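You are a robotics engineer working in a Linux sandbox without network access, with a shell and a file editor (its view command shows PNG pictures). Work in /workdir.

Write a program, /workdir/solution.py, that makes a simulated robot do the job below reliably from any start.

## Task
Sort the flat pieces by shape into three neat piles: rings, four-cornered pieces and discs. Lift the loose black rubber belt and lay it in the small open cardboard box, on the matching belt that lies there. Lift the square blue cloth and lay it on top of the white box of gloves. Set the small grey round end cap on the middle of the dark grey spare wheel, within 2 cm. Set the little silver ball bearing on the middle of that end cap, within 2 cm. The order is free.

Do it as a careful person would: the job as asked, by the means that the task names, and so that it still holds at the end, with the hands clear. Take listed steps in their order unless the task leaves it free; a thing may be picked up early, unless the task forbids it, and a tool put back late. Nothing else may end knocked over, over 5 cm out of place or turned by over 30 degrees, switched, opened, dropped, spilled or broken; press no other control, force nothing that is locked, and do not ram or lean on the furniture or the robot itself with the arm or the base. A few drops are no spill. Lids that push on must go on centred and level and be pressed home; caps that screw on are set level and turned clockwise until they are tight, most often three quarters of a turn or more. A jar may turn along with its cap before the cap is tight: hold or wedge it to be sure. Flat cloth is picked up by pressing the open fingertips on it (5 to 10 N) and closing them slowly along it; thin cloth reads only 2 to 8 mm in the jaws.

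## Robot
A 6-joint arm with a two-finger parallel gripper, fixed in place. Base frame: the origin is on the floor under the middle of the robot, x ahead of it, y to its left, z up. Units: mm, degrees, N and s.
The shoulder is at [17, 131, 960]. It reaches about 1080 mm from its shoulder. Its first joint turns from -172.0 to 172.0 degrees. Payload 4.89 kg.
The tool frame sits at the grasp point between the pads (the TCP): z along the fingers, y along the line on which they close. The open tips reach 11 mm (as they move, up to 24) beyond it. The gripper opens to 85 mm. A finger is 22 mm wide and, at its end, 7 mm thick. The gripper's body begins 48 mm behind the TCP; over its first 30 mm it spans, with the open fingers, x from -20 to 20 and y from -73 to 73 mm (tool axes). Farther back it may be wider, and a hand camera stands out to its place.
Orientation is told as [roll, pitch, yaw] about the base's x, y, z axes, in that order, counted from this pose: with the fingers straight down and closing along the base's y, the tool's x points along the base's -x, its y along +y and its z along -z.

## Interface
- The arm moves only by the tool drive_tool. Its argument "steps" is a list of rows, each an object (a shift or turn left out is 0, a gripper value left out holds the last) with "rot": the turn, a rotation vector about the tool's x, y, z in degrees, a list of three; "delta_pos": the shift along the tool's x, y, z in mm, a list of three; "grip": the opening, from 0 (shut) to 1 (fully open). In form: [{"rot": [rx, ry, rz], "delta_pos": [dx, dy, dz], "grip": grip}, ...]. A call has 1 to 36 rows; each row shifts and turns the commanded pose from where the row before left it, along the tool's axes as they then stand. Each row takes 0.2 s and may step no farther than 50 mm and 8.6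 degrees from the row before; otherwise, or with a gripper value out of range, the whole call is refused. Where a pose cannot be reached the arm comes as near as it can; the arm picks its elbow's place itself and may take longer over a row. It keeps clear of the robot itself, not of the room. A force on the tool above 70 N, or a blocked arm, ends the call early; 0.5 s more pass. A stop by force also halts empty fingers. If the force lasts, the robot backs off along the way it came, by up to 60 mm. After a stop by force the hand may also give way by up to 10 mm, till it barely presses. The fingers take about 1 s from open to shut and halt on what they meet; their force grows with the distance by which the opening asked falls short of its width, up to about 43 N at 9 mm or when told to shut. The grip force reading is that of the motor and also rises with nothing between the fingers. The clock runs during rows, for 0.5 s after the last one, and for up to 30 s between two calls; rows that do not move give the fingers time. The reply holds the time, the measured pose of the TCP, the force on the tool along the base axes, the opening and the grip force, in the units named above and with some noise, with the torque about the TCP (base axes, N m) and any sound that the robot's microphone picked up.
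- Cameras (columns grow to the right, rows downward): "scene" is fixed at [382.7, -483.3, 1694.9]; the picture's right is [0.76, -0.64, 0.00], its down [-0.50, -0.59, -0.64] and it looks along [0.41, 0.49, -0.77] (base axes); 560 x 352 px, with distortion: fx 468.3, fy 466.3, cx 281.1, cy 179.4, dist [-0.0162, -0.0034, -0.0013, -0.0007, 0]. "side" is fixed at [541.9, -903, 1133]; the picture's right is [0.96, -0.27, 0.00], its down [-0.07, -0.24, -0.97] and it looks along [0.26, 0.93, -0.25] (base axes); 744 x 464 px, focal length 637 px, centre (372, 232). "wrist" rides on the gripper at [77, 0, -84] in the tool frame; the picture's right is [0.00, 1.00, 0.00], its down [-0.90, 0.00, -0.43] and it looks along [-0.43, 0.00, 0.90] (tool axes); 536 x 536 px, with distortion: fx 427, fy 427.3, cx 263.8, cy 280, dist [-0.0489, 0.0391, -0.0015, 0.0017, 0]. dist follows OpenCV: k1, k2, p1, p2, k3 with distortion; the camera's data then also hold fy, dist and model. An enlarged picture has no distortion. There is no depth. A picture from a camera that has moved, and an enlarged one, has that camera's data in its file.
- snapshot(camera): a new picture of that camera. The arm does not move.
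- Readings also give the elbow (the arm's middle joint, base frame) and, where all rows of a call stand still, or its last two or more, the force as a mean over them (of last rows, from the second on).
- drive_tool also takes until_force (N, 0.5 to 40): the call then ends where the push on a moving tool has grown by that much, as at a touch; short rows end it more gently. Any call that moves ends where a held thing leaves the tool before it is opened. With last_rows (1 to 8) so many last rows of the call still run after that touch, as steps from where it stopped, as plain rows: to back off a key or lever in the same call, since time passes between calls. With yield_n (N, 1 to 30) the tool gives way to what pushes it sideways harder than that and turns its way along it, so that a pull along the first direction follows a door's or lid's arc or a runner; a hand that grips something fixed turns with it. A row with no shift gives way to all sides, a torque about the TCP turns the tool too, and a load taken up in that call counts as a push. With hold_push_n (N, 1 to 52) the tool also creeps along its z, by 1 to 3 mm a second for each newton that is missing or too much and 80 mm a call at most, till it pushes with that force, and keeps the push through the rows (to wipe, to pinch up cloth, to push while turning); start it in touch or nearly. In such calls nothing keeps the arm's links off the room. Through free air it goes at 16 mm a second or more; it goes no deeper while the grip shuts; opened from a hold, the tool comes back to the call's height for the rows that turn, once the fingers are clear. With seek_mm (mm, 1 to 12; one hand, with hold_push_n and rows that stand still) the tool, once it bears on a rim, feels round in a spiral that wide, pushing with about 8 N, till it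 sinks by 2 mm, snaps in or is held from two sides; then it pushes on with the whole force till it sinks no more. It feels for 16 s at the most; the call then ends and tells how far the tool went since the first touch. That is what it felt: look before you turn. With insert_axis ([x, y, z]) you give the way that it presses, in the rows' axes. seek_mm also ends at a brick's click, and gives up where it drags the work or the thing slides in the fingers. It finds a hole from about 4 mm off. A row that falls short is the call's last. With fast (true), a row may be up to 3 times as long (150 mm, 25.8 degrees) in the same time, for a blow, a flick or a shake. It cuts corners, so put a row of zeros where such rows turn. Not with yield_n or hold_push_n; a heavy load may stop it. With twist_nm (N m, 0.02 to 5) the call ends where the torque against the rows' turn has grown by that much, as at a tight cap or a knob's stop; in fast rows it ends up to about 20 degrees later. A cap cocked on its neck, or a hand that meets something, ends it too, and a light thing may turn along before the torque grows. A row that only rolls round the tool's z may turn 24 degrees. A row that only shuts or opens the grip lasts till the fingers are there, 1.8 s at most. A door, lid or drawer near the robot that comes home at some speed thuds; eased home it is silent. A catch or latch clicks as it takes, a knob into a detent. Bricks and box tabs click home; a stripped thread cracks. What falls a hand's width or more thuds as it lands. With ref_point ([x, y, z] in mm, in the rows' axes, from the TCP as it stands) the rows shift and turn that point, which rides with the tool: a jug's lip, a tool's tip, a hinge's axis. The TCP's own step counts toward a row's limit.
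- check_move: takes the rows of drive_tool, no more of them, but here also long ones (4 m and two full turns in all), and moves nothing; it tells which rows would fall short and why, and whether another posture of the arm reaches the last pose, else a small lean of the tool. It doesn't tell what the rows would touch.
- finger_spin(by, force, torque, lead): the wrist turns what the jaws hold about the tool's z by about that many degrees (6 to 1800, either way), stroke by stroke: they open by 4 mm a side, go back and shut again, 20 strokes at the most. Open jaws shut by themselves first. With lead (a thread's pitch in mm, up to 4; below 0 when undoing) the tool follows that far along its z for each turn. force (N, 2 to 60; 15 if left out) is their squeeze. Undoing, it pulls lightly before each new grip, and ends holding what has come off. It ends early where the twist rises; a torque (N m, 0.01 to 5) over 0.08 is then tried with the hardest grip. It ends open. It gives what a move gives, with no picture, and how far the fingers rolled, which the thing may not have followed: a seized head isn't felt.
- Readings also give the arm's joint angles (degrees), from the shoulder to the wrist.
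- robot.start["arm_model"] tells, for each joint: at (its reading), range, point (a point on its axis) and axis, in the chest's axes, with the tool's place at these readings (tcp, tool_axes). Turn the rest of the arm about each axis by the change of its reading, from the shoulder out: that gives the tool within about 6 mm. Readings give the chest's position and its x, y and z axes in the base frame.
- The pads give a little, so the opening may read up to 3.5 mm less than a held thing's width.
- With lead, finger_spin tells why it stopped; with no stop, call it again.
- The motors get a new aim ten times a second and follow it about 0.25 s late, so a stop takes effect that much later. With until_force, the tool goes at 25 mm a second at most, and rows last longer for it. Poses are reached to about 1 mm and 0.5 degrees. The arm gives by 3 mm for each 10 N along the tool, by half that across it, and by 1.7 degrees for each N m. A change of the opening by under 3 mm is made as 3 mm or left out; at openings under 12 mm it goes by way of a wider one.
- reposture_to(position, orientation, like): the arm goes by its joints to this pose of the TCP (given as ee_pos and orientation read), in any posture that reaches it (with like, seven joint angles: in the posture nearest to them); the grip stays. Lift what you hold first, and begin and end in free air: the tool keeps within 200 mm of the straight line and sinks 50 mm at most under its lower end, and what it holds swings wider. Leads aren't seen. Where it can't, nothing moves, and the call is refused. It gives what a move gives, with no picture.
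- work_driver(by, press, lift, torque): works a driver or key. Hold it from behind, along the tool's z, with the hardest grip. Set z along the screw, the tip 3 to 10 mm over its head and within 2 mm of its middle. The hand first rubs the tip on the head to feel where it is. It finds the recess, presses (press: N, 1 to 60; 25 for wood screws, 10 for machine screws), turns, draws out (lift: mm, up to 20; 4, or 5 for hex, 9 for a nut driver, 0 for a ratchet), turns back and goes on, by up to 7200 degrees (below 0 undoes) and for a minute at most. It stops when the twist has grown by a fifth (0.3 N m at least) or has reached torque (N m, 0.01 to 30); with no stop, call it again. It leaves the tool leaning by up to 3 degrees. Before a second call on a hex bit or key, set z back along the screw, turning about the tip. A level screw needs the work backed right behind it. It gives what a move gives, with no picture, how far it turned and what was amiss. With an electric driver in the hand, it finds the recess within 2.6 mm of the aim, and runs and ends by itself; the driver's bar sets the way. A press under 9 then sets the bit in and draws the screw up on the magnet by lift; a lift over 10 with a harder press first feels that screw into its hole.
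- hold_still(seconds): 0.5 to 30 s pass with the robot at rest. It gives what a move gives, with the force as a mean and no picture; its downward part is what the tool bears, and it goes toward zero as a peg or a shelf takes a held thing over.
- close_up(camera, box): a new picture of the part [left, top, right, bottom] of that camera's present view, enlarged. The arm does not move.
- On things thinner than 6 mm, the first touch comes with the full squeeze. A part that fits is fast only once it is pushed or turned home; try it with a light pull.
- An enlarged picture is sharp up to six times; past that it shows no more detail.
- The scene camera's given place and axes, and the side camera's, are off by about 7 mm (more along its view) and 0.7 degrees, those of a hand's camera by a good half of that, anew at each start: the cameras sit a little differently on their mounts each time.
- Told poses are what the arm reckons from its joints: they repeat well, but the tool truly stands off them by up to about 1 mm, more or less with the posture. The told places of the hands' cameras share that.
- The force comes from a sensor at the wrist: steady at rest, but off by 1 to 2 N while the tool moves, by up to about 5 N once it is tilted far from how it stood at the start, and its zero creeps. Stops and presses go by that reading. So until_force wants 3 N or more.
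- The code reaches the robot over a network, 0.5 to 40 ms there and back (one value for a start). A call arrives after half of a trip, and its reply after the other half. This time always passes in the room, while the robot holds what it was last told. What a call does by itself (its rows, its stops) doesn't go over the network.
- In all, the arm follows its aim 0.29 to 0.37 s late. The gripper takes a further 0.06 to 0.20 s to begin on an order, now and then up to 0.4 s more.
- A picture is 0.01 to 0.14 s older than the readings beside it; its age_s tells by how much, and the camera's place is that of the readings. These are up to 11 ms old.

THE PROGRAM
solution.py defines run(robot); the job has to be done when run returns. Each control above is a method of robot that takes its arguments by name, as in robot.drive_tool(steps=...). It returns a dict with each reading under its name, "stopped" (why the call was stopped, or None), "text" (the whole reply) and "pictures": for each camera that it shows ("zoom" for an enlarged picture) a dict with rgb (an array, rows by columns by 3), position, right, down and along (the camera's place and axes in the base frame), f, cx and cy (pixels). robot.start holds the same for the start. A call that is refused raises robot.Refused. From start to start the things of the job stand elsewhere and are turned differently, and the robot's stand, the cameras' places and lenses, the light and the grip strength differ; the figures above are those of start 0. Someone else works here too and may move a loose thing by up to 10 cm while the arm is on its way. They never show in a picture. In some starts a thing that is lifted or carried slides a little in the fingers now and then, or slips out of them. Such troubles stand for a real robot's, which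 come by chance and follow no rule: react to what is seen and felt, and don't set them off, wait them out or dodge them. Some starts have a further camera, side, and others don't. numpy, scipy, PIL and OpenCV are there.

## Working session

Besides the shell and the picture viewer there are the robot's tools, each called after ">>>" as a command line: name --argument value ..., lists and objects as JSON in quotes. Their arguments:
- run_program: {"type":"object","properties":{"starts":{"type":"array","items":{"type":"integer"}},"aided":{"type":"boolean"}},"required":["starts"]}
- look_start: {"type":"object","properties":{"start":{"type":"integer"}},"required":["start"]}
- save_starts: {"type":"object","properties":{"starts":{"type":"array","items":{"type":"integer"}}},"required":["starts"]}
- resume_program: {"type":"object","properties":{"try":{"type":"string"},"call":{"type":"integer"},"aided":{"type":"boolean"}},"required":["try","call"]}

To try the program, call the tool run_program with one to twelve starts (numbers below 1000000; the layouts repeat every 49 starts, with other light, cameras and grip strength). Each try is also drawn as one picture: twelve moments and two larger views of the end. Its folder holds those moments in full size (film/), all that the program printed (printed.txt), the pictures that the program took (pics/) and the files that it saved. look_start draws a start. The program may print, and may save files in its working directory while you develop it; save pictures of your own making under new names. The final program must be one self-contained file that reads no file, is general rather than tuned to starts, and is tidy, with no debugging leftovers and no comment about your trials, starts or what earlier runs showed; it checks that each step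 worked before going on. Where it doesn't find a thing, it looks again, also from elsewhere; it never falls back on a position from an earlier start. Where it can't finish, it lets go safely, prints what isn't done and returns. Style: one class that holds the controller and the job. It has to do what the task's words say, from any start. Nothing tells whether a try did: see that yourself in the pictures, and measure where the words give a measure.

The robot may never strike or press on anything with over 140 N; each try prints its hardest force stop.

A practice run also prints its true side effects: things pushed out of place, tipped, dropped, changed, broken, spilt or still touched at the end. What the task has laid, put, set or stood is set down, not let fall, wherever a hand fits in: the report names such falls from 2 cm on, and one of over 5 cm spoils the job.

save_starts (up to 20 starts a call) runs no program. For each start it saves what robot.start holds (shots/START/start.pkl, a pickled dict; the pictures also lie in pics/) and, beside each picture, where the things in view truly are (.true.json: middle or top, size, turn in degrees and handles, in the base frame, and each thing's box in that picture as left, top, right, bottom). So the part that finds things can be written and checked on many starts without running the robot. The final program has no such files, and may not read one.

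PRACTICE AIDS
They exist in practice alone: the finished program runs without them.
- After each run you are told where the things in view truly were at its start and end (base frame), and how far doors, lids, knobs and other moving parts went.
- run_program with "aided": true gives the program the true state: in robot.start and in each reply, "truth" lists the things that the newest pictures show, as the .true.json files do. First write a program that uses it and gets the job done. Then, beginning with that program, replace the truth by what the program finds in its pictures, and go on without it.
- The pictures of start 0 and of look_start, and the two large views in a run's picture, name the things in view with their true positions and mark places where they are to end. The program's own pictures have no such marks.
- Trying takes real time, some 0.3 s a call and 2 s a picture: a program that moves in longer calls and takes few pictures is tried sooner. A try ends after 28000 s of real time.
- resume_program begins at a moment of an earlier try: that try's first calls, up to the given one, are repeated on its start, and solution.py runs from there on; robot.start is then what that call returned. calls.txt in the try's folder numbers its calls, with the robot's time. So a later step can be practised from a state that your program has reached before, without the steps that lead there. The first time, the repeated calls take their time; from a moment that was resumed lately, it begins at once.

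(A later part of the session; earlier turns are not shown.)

```bash
cd /workdir; ls; ls dev; ls runs; cat dev/motion.py; cat dev/collect1.py
```

```text
dev
pics
runs
shots
solution.py
start0
v
base.py
collect1.py
explore1.py
explore2.py
explore3.py
explore4.py
explore5.py
explore6.py
explore7.py
explore8.py
mont.py
motion.py
003_start0
004_start0
005_start9
006_start9
007_start9
008_start9
009_start9
010_start9
011_start9
012_start9
013_start3
014_start1
014_start12
014_start18
014_start2
014_start20
014_start21
014_start22
014_start4
import numpy as np, cv2, json, pickle
from scipy.spatial.transform import Rotation

UP = np.array([0.0, 0.0, 1.0])
HANGING = np.diag([-1.0, 1.0, -1.0])
TIP = 24.5

def way(angle):
    a = np.radians(angle)
    return np.array([np.cos(a), np.sin(a), 0.0])

def bearing_of(v):
    return float(np.degrees(np.arctan2(v[1], v[0])))

def wrap(angle, period=360.0):
    return (angle + period / 2) % period - period / 2

def pose_of(tip, yaw, ahead=0.0, left=0.0):
    return np.array([*tip, yaw, ahead, left], float)

def frame_of(pose):
    axes = (Rotation.from_euler("z", pose[3], degrees=True)
            * Rotation.from_rotvec([pose[5], -pose[4], 0.0], degrees=True)).as_matrix() @ HANGING
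    return pose[:3] - TIP * axes[:, 2], axes

class M:
    def __init__(self, robot):
        self.robot = robot
        self.truth = {}
        self.log = []
        self.grip = 1.0
        self.cams = dict(robot.start.get('pictures', {}))
        self.note(robot.start)
        self.hub = np.array([60., 0, 960]); self.offset = 127.1; self.wrist = 100.; self.tool = 242.; self.span = 804.

    def note(self, reply):
        for o in reply.get('truth') or []: self.truth[o['name']] = o
        if 'ee_pos' not in reply: return reply
        self.reading = reply
        self.tcp = np.array(reply["ee_pos"], float)
        self.axes = Rotation.from_euler("xyz", reply["orientation"], degrees=True).as_matrix() @ HANGING
        fingers = self.axes[:, 2]
        hinge = np.cross(-UP, fingers)
        swing = Rotation.from_rotvec(hinge / max(np.linalg.norm(hinge), 1e-9) * np.arccos(np.clip(-fingers[2], -1, 1)))
        joints = reply["joint angles"]
        rough = joints[0] - joints[-1]
        yaw = rough + wrap(bearing_of(-swing.inv().apply(self.axes[:, 0])) - rough)
        lean = swing.as_rotvec(degrees=True)
        self.pose = pose_of(self.tcp + TIP * fingers, yaw, -lean @ way(yaw + 90), lean @ way(yaw))
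        return reply

    def heading(self, point):
        return bearing_of(np.asarray(point)[:2] - self.hub[:2])

    def stretch(self, pose):
        tcp, axes = frame_of(pose)
        centre = tcp - self.tool * axes[:, 2] - self.hub
        turn = bearing_of(centre) - np.degrees(np.arcsin(min(1, self.offset / np.hypot(*centre[:2]))))
        side = way(turn + 90)
        out = np.cross(axes[:, 2], side)
        return np.linalg.norm(centre - self.offset * side - self.wrist * out / np.linalg.norm(out))

    def leaned(self, tip, yaw):
        away = np.radians(self.heading(tip) - 8 - yaw)
        for lean in range(0, 56, 2):
            pose = pose_of(tip, yaw, lean * np.cos(away), lean * np.sin(away))
            if self.stretch(pose) <= self.span: return pose

    def rows_along(self, poses, step):
        rows, last, tcp, axes = [], self.pose, self.tcp, self.axes
        for pose in poses:
            turn = abs(pose[3] - last[3]) + np.linalg.norm(pose[4:] - last[4:])
            count = int(np.ceil(max((np.linalg.norm(pose[:3] - last[:3]) + 0.1 * turn) / step, turn / 8, 1)))
            for k in range(1, count + 1):
                new_tcp, new_axes = frame_of(last + (pose - last) * k / count)
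                rows.append({"rot": Rotation.from_matrix(axes.T @ new_axes).as_rotvec(degrees=True).tolist(),
                             "delta_pos": (axes.T @ (new_tcp - tcp)).tolist(), "grip": self.grip})
                tcp, axes = new_tcp, new_axes
            last = pose
        return rows

    def move(self, *poses, step=45, **kw):
        rows = self.rows_along(poses, step)
        for k in range(0, len(rows), 36):
            r = self.note(self.robot.drive_tool(steps=rows[k:k + 36], **kw))
            if r['stopped']: break
        print('go', poses[-1].round(1), 'err', (self.pose-poses[-1]).round(1), 'F', r['wrist_force'], 'w', r['grip_width'], (r['stopped'] or '')[:50], r['time_s'])
        return r

    def setgrip(self, mm):
        self.grip = mm/85
        r = self.note(self.robot.drive_tool(steps=[dict(grip=self.grip)]))
        print('grip', mm, self.pose.round(1), r['wrist_force'], r['grip_width'], r['gripper_force'], r['time_s'])

    def snap(self, tag, cam='wrist'):
        r = self.note(self.robot.snapshot(camera=cam))
        self.log.append(dict(tag=tag, pic=r['pictures'][cam], reading=self.reading, truth=dict(self.truth), cam=cam))
        return r['pictures'][cam]

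    def view_pose(self, point, height, yaw, lean=0):
        """fingertips height above point, the point near the middle of the picture"""
        for extra in range(0, 40, 2):
            pose = pose_of(point + UP*height, yaw, lean+extra)
            tcp, axes = frame_of(pose)
            eye = tcp + axes @ [77, 0, -84]; ray = axes @ [-0.40, 0, 0.916]
            pose[:2] += (point - (eye + ray*(point[2]-eye[2])/ray[2]))[:2]
            if self.stretch(pose) <= self.span: return pose
def run(robot):
    b = M(robot)
    hs = [-25, -5, 15, 35, 55]
    if b.heading(b.tcp) > 15: hs.reverse()
    for h in hs:
        b.move(pose_of(b.hub + way(h)*540 + UP*170, h))
        b.snap('survey')
    T = lambda n, z: np.array([*b.truth[n]['centre'][:2], z], float)
    spot = b.hub + way(15)*680; spot[2] = 780
    for yaw, lean in ((-65, 10), (15, -20), (95, 10)):
        b.move(b.view_pose(spot, 170, yaw, lean))
        b.snap('calib')
    def look(n, z, height, dyaw=0):
        p = T(n, z)
        pose = b.view_pose(p, height, b.heading(p)+dyaw)
        if np.linalg.norm(pose[:2]-b.pose[:2]) > 30 and min(pose[2], b.pose[2]) < 900:
            a = b.leaned([*b.pose[:2], max(b.pose[2], 910)], b.pose[3]); c = b.leaned([*pose[:2], max(pose[2], 910)], pose[3])
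            b.move(a, c, pose)
        else: b.move(pose)
        b.snap(n)
    look('belt box', 800, 150)
    look('new belt', 790, 140)
    look('roll end cap', 785, 110, 25)
    look('ball bearing', 785, 110, -25)
    look('spare wheel', 803, 100)
    b.move(b.leaned([*b.pose[:2], 1000], b.pose[3]))
    look('microfibre cloth', 783, 270)
    look('box of nitrile gloves', 846, 220)
    pickle.dump(dict(log=b.log, start=robot.start), open('log.pkl', 'wb'))
```

```bash
cd /workdir; cat dev/explore5.py; cat dev/mont.py; ls runs/014_start1 runs/014_start1/pics
```

```text
def unit(v): return np.array(v, float)/np.linalg.norm(v)
def run(robot):
    b = Base(robot)
    C = b.truth['microfibre cloth']
    G = b.truth['box of nitrile gloves']
    c = np.array(C['centre']); g = np.array(G['centre'])
    own = np.array(C['own_corners'])
    out = unit(np.r_[(own[3]-c)[:2], 0])
    grasp = own[3] - out*42
    yaw = np.degrees(np.arctan2(out[1], out[0]))
    S = orient(yaw-90)
    b.grip = 0.33
    b.go([grasp[0], grasp[1], 950], S, step=49)
    b.go([grasp[0], grasp[1], 815], S)
    r = b.go([grasp[0], grasp[1], 790], S, step=4, until_force=5)
    rows = [dict(grip=float(x)) for x in np.linspace(0.33, 0, 8)] + [dict(grip=0)]*2
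    b.grip = 0
    r = b.take(robot.drive_tool(steps=rows, hold_push_n=7))
    print(r['grip_width'], r['time_s'])
    a = 55
    u = np.array([np.cos(np.radians(a)), np.sin(np.radians(a)), 0])
    n = np.array([-u[1], u[0], 0])
    top = np.array([959, -181, 846.])
    Z = np.array([0,0,1.])
    hd = -15
    yaw = a-90
    b.go([grasp[0]-20, grasp[1]-20, 930], S, step=30)
    b.go([c[0]+50, c[1], 1100], S, step=30)
    b.watch([c[0]+50, c[1], 950], cams=('side',))
    print(b.truth['microfibre cloth'])
    b.go(top - u*150 - n*20 + Z*250, orient(yaw, 15, hd), step=25)
    b.go(top - u*130 - n*20 + Z*185, orient(yaw, 15, hd), step=25)
    b.watch(top+Z*60, cams=('side',))
    b.go(top - u*50 - n*15 + Z*165, orient(yaw, 15, hd), step=15)
    b.watch(top+Z*60, cams=('side','scene'))
    b.go(top + u*(40) + Z*100, orient(yaw, 20, hd), step=15)
    b.watch(top+Z*60, cams=('side',))
    b.go(top + u*(120) + Z*25, orient(yaw, 25, hd), step=15)
    b.watch(top+Z*60, cams=('side',))
    b.setgrip(0.4)
    b.go(b.p - b.R[:,2]*90, step=25)
    b.watch(top, cams=('side','scene'))
    print(b.truth['microfibre cloth'])
import sys, cv2, numpy as np
out, cols, scale = sys.argv[1], int(sys.argv[2]), float(sys.argv[3])
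ims=[]
for f in sys.argv[4:]:
    im=cv2.imread(f)
    im=cv2.resize(im,None,fx=scale,fy=scale,interpolation=cv2.INTER_AREA)
    cv2.putText(im,'/'.join(f.split('/')[1:2]+f.split('/')[-1:])[:-4],(3,14),0,0.45,(0,255,255),1)
    ims.append(im)
H=max(i.shape[0] for i in ims); W=max(i.shape[1] for i in ims)
ims=[cv2.copyMakeBorder(i,0,H-i.shape[0],0,W-i.shape[1],0) for i in ims]
while len(ims)%cols: ims.append(np.zeros_like(ims[0]))
cv2.imwrite(out,np.vstack([np.hstack(ims[k:k+cols]) for k in range(0,len(ims),cols)]))
runs/014_start1:
calls.txt
film
film.png
log.pkl
pics
printed.txt
solution.py

runs/014_start1/pics:
000_scene.json
000_scene.png
000_side.json
000_side.png
000_wrist.json
000_wrist.png
002_wrist.json
002_wrist.png
004_wrist.json
004_wrist.png
007_wrist.json
007_wrist.png
009_wrist.json
009_wrist.png
011_wrist.json
011_wrist.png
014_wrist.json
014_wrist.png
016_wrist.json
016_wrist.png
019_wrist.json
019_wrist.png
021_wrist.json
021_wrist.png
023_wrist.json
023_wrist.png
026_wrist.json
026_wrist.png
028_wrist.json
028_wrist.png
031_wrist.json
031_wrist.png
034_wrist.json
034_wrist.png
037_wrist.json
037_wrist.png
```

```bash
cd /workdir; python dev/mont.py v/m1.png 4 0.75 runs/014_start1/pics/0{02,04,07,09,11,14,16,19,21,23,26,28,31,34,37}_wrist.png runs/014_start1/pics/000_scene.png; cat runs/014_start1/printed.txt | head -40
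```

```text
go [ 369.7  442.3 1130.    55.     0.     0. ] err [-0.5 -0.3  0.1 -0.1  0.2 -0. ] F [0.1, 0.3, 0.4] w 85.2  2.1
go [ 502.3  309.7 1130.    35.     0.     0. ] err [ 1.1  0.7  0.5  0.2 -0.1  0.2] F [-0.4, 0.2, -0.4] w 85.2  3.9
go [ 581.6  139.8 1130.    15.     0.     0. ] err [-0.8 -0.6  0.1  0.1 -0.2 -0.1] F [-0.1, 0.2, 0.3] w 85.2  5.6
go [ 597.9  -47.1 1130.    -5.     0.     0. ] err [-0.3  0.6 -0.1  0.2  0.1 -0.1] F [0.0, 0.1, 0.5] w 85.2  7.3
go [ 549.4 -228.2 1130.   -25.     0.     0. ] err [-0.9  0.4  0.4 -0.5  0.   0. ] F [-0.4, 0.4, 0.0] w 85.2  9.1
go [682.9 248.8 950.  -65.   10.    0. ] err [-1.   0.7  1.   0.2  0.  -0.1] F [-0.4, 0.1, 0.1] w 85.2  12.2
go [732.8 180.3 950.   15.  -20.    0. ] err [-0.3 -0.3  0.3  0.2  0.4 -0. ] F [-0.6, 0.0, -0.2] w 85.2  15.7
go [723.8  96.  950.   95.   10.    0. ] err [ 0.1 -0.  -0.3 -0.3 -0.2  0.2] F [-0.2, -0.3, 0.5] w 85.2  19.3
go [750.8 341.1 950.   26.3   0.    0. ] err [-0.3 -0.   1.   0.2  0.2  0.1] F [-0.2, 0.4, 0.3] w 85.2  22.0
go [881.2 379.7 930.   24.8   6.    0. ] err [ 0.  -0.1 -1.7 -0.2 -0.3  0. ] F [0.0, -0.4, 0.2] w 85.2  23.6
go [713.   44.9 895.   29.6   0.    0. ] err [ 0.5 -0.9  0.3  0.1  0.1  0.1] F [0.0, -0.3, 0.0] w 85.2  26.5
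go [743.1 -53.8 895.  -30.2   0.    0. ] err [ 0.1  1.  -0.2 -0.   0.1  0.1] F [-0.1, 0.1, 0.4] w 85.2  29.3
go [947.6 136.7 903.    8.8   4.    0. ] err [-0.1  0.5 -0.4 -0.2 -0.1 -0.2] F [0.1, 0.0, 0.2] w 85.2  31.9
go [ 947.6  137.2 1000.     8.6    9.9   -1.4] err [ 0.4 -0.6 -0.  -0.  -0.   0.1] F [-0.2, -0.1, -0.1] w 85.2  33.3
go [ 647.5 -176.6 1053.   -16.7    0.     0. ] err [ 0.7 -0.8 -0.5  0.4 -0.1  0.3] F [0.1, -0.3, 0.1] w 85.2  36.0
go [ 883.6 -181.8 1066.   -12.4    4.     0. ] err [-0.4 -0.9  0.1 -0.2 -0.1 -0.4] F [0.0, 0.3, -0.1] w 85.2  37.9
```

View /workdir/v/m1.png

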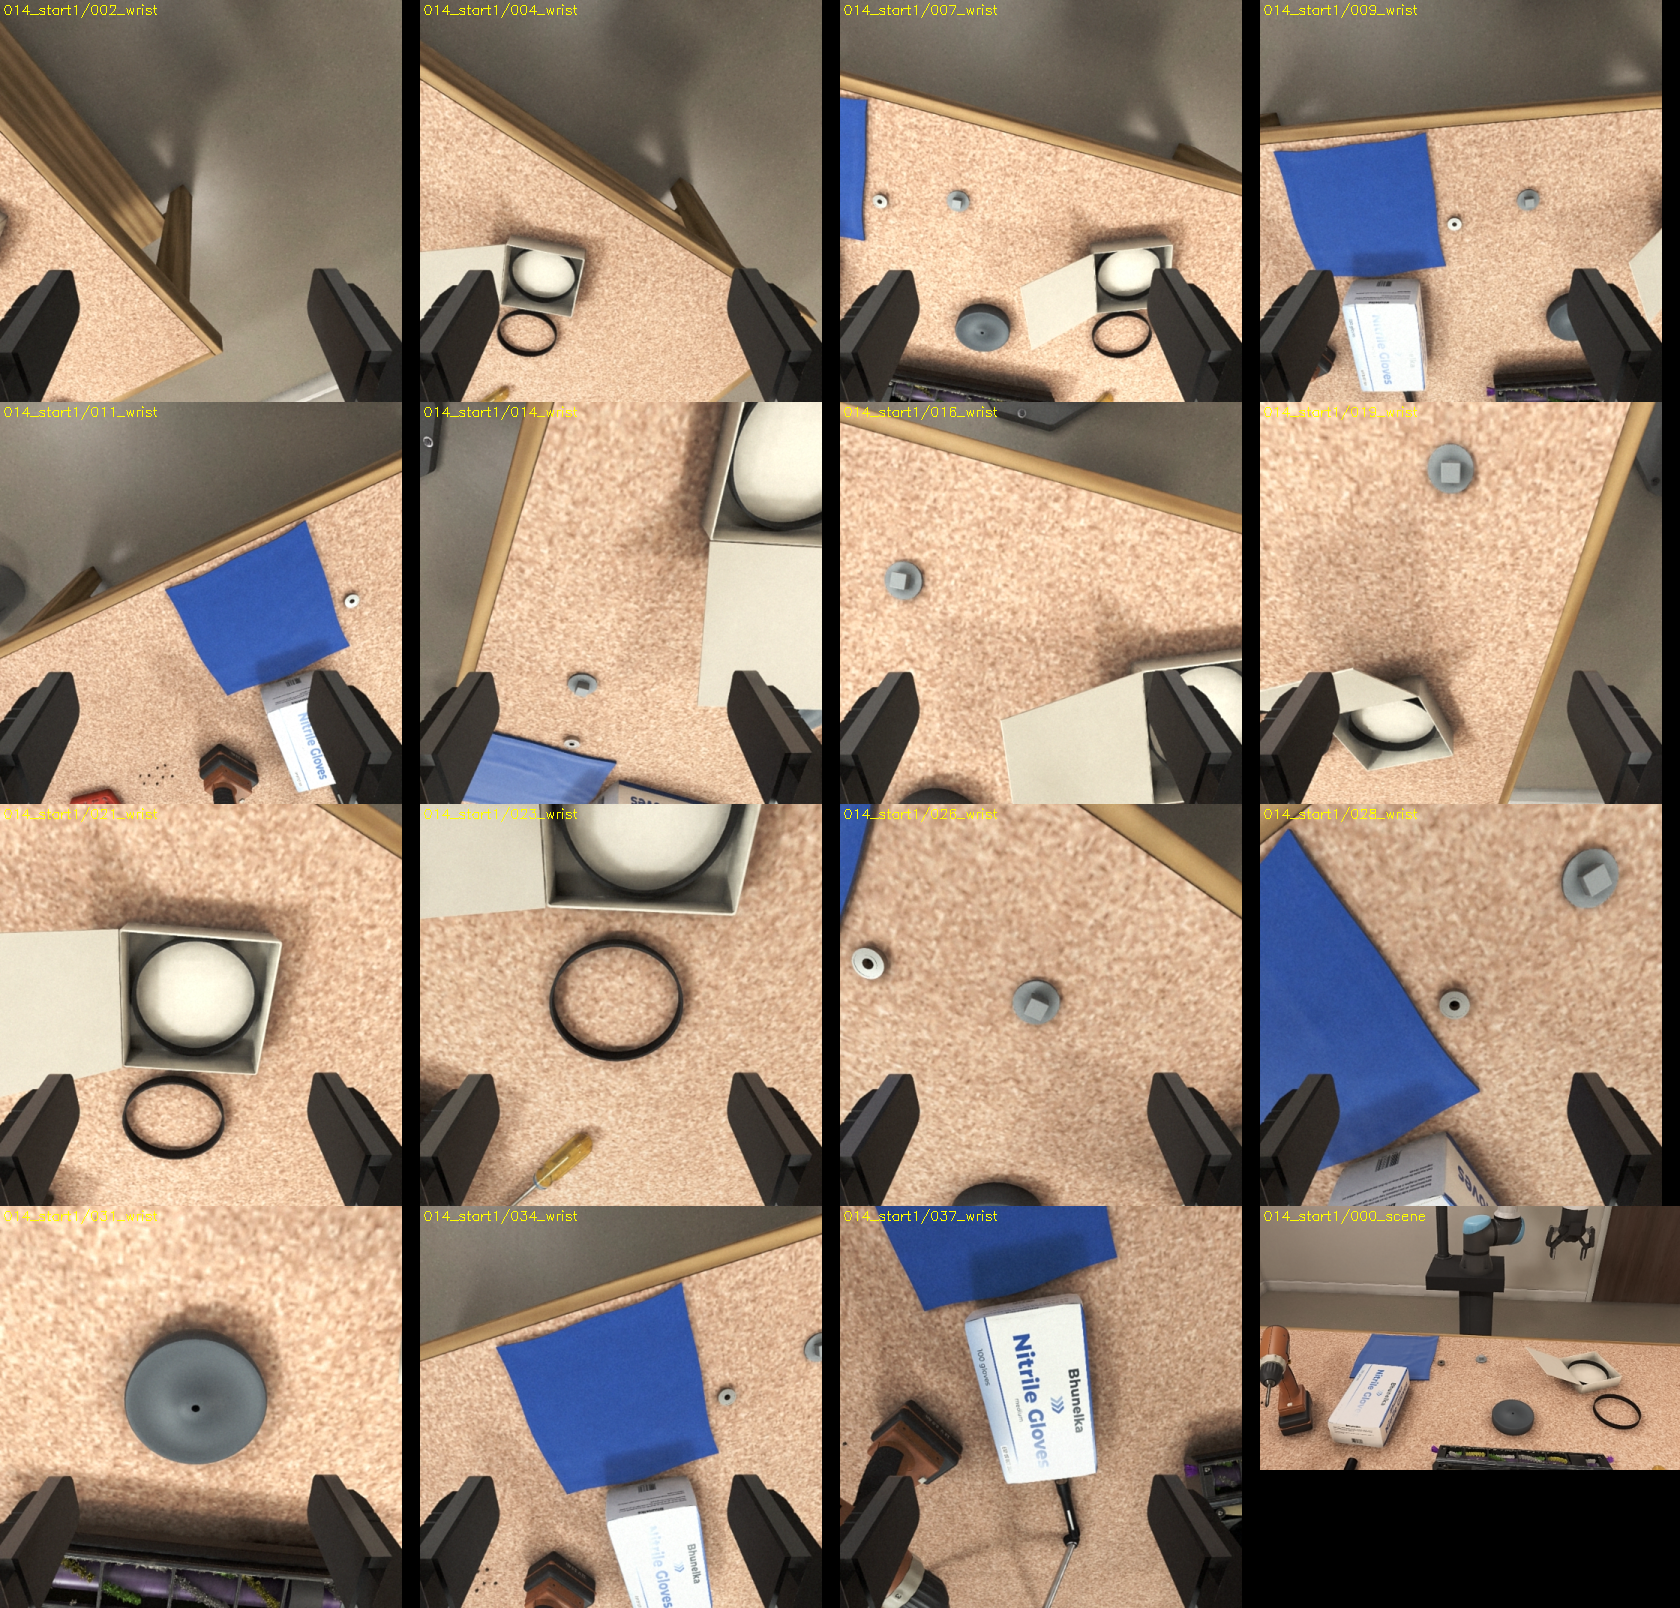

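```bash
cd /workdir; fs=""; for s in 2 4 12 18 20 21 22; do p=(runs/014_start$s/pics/*_wrist.png); fs="$fs ${p[1]} ${p[2]} ${p[3]} ${p[4]} ${p[5]}"; done; python dev/mont.py v/m1.png 5 0.55 $fs; fs=""; for s in 2 4 12 18 20 21 22; do p=(runs/014_start$s/pics/*_wrist.png); fs="$fs ${p[9]} ${p[10]} ${p[11]} ${p[12]} ${p[13]} ${p[15]}"; done; python dev/mont.py v/m2.png 6 0.55 $fs
```

```text
(no output)
```

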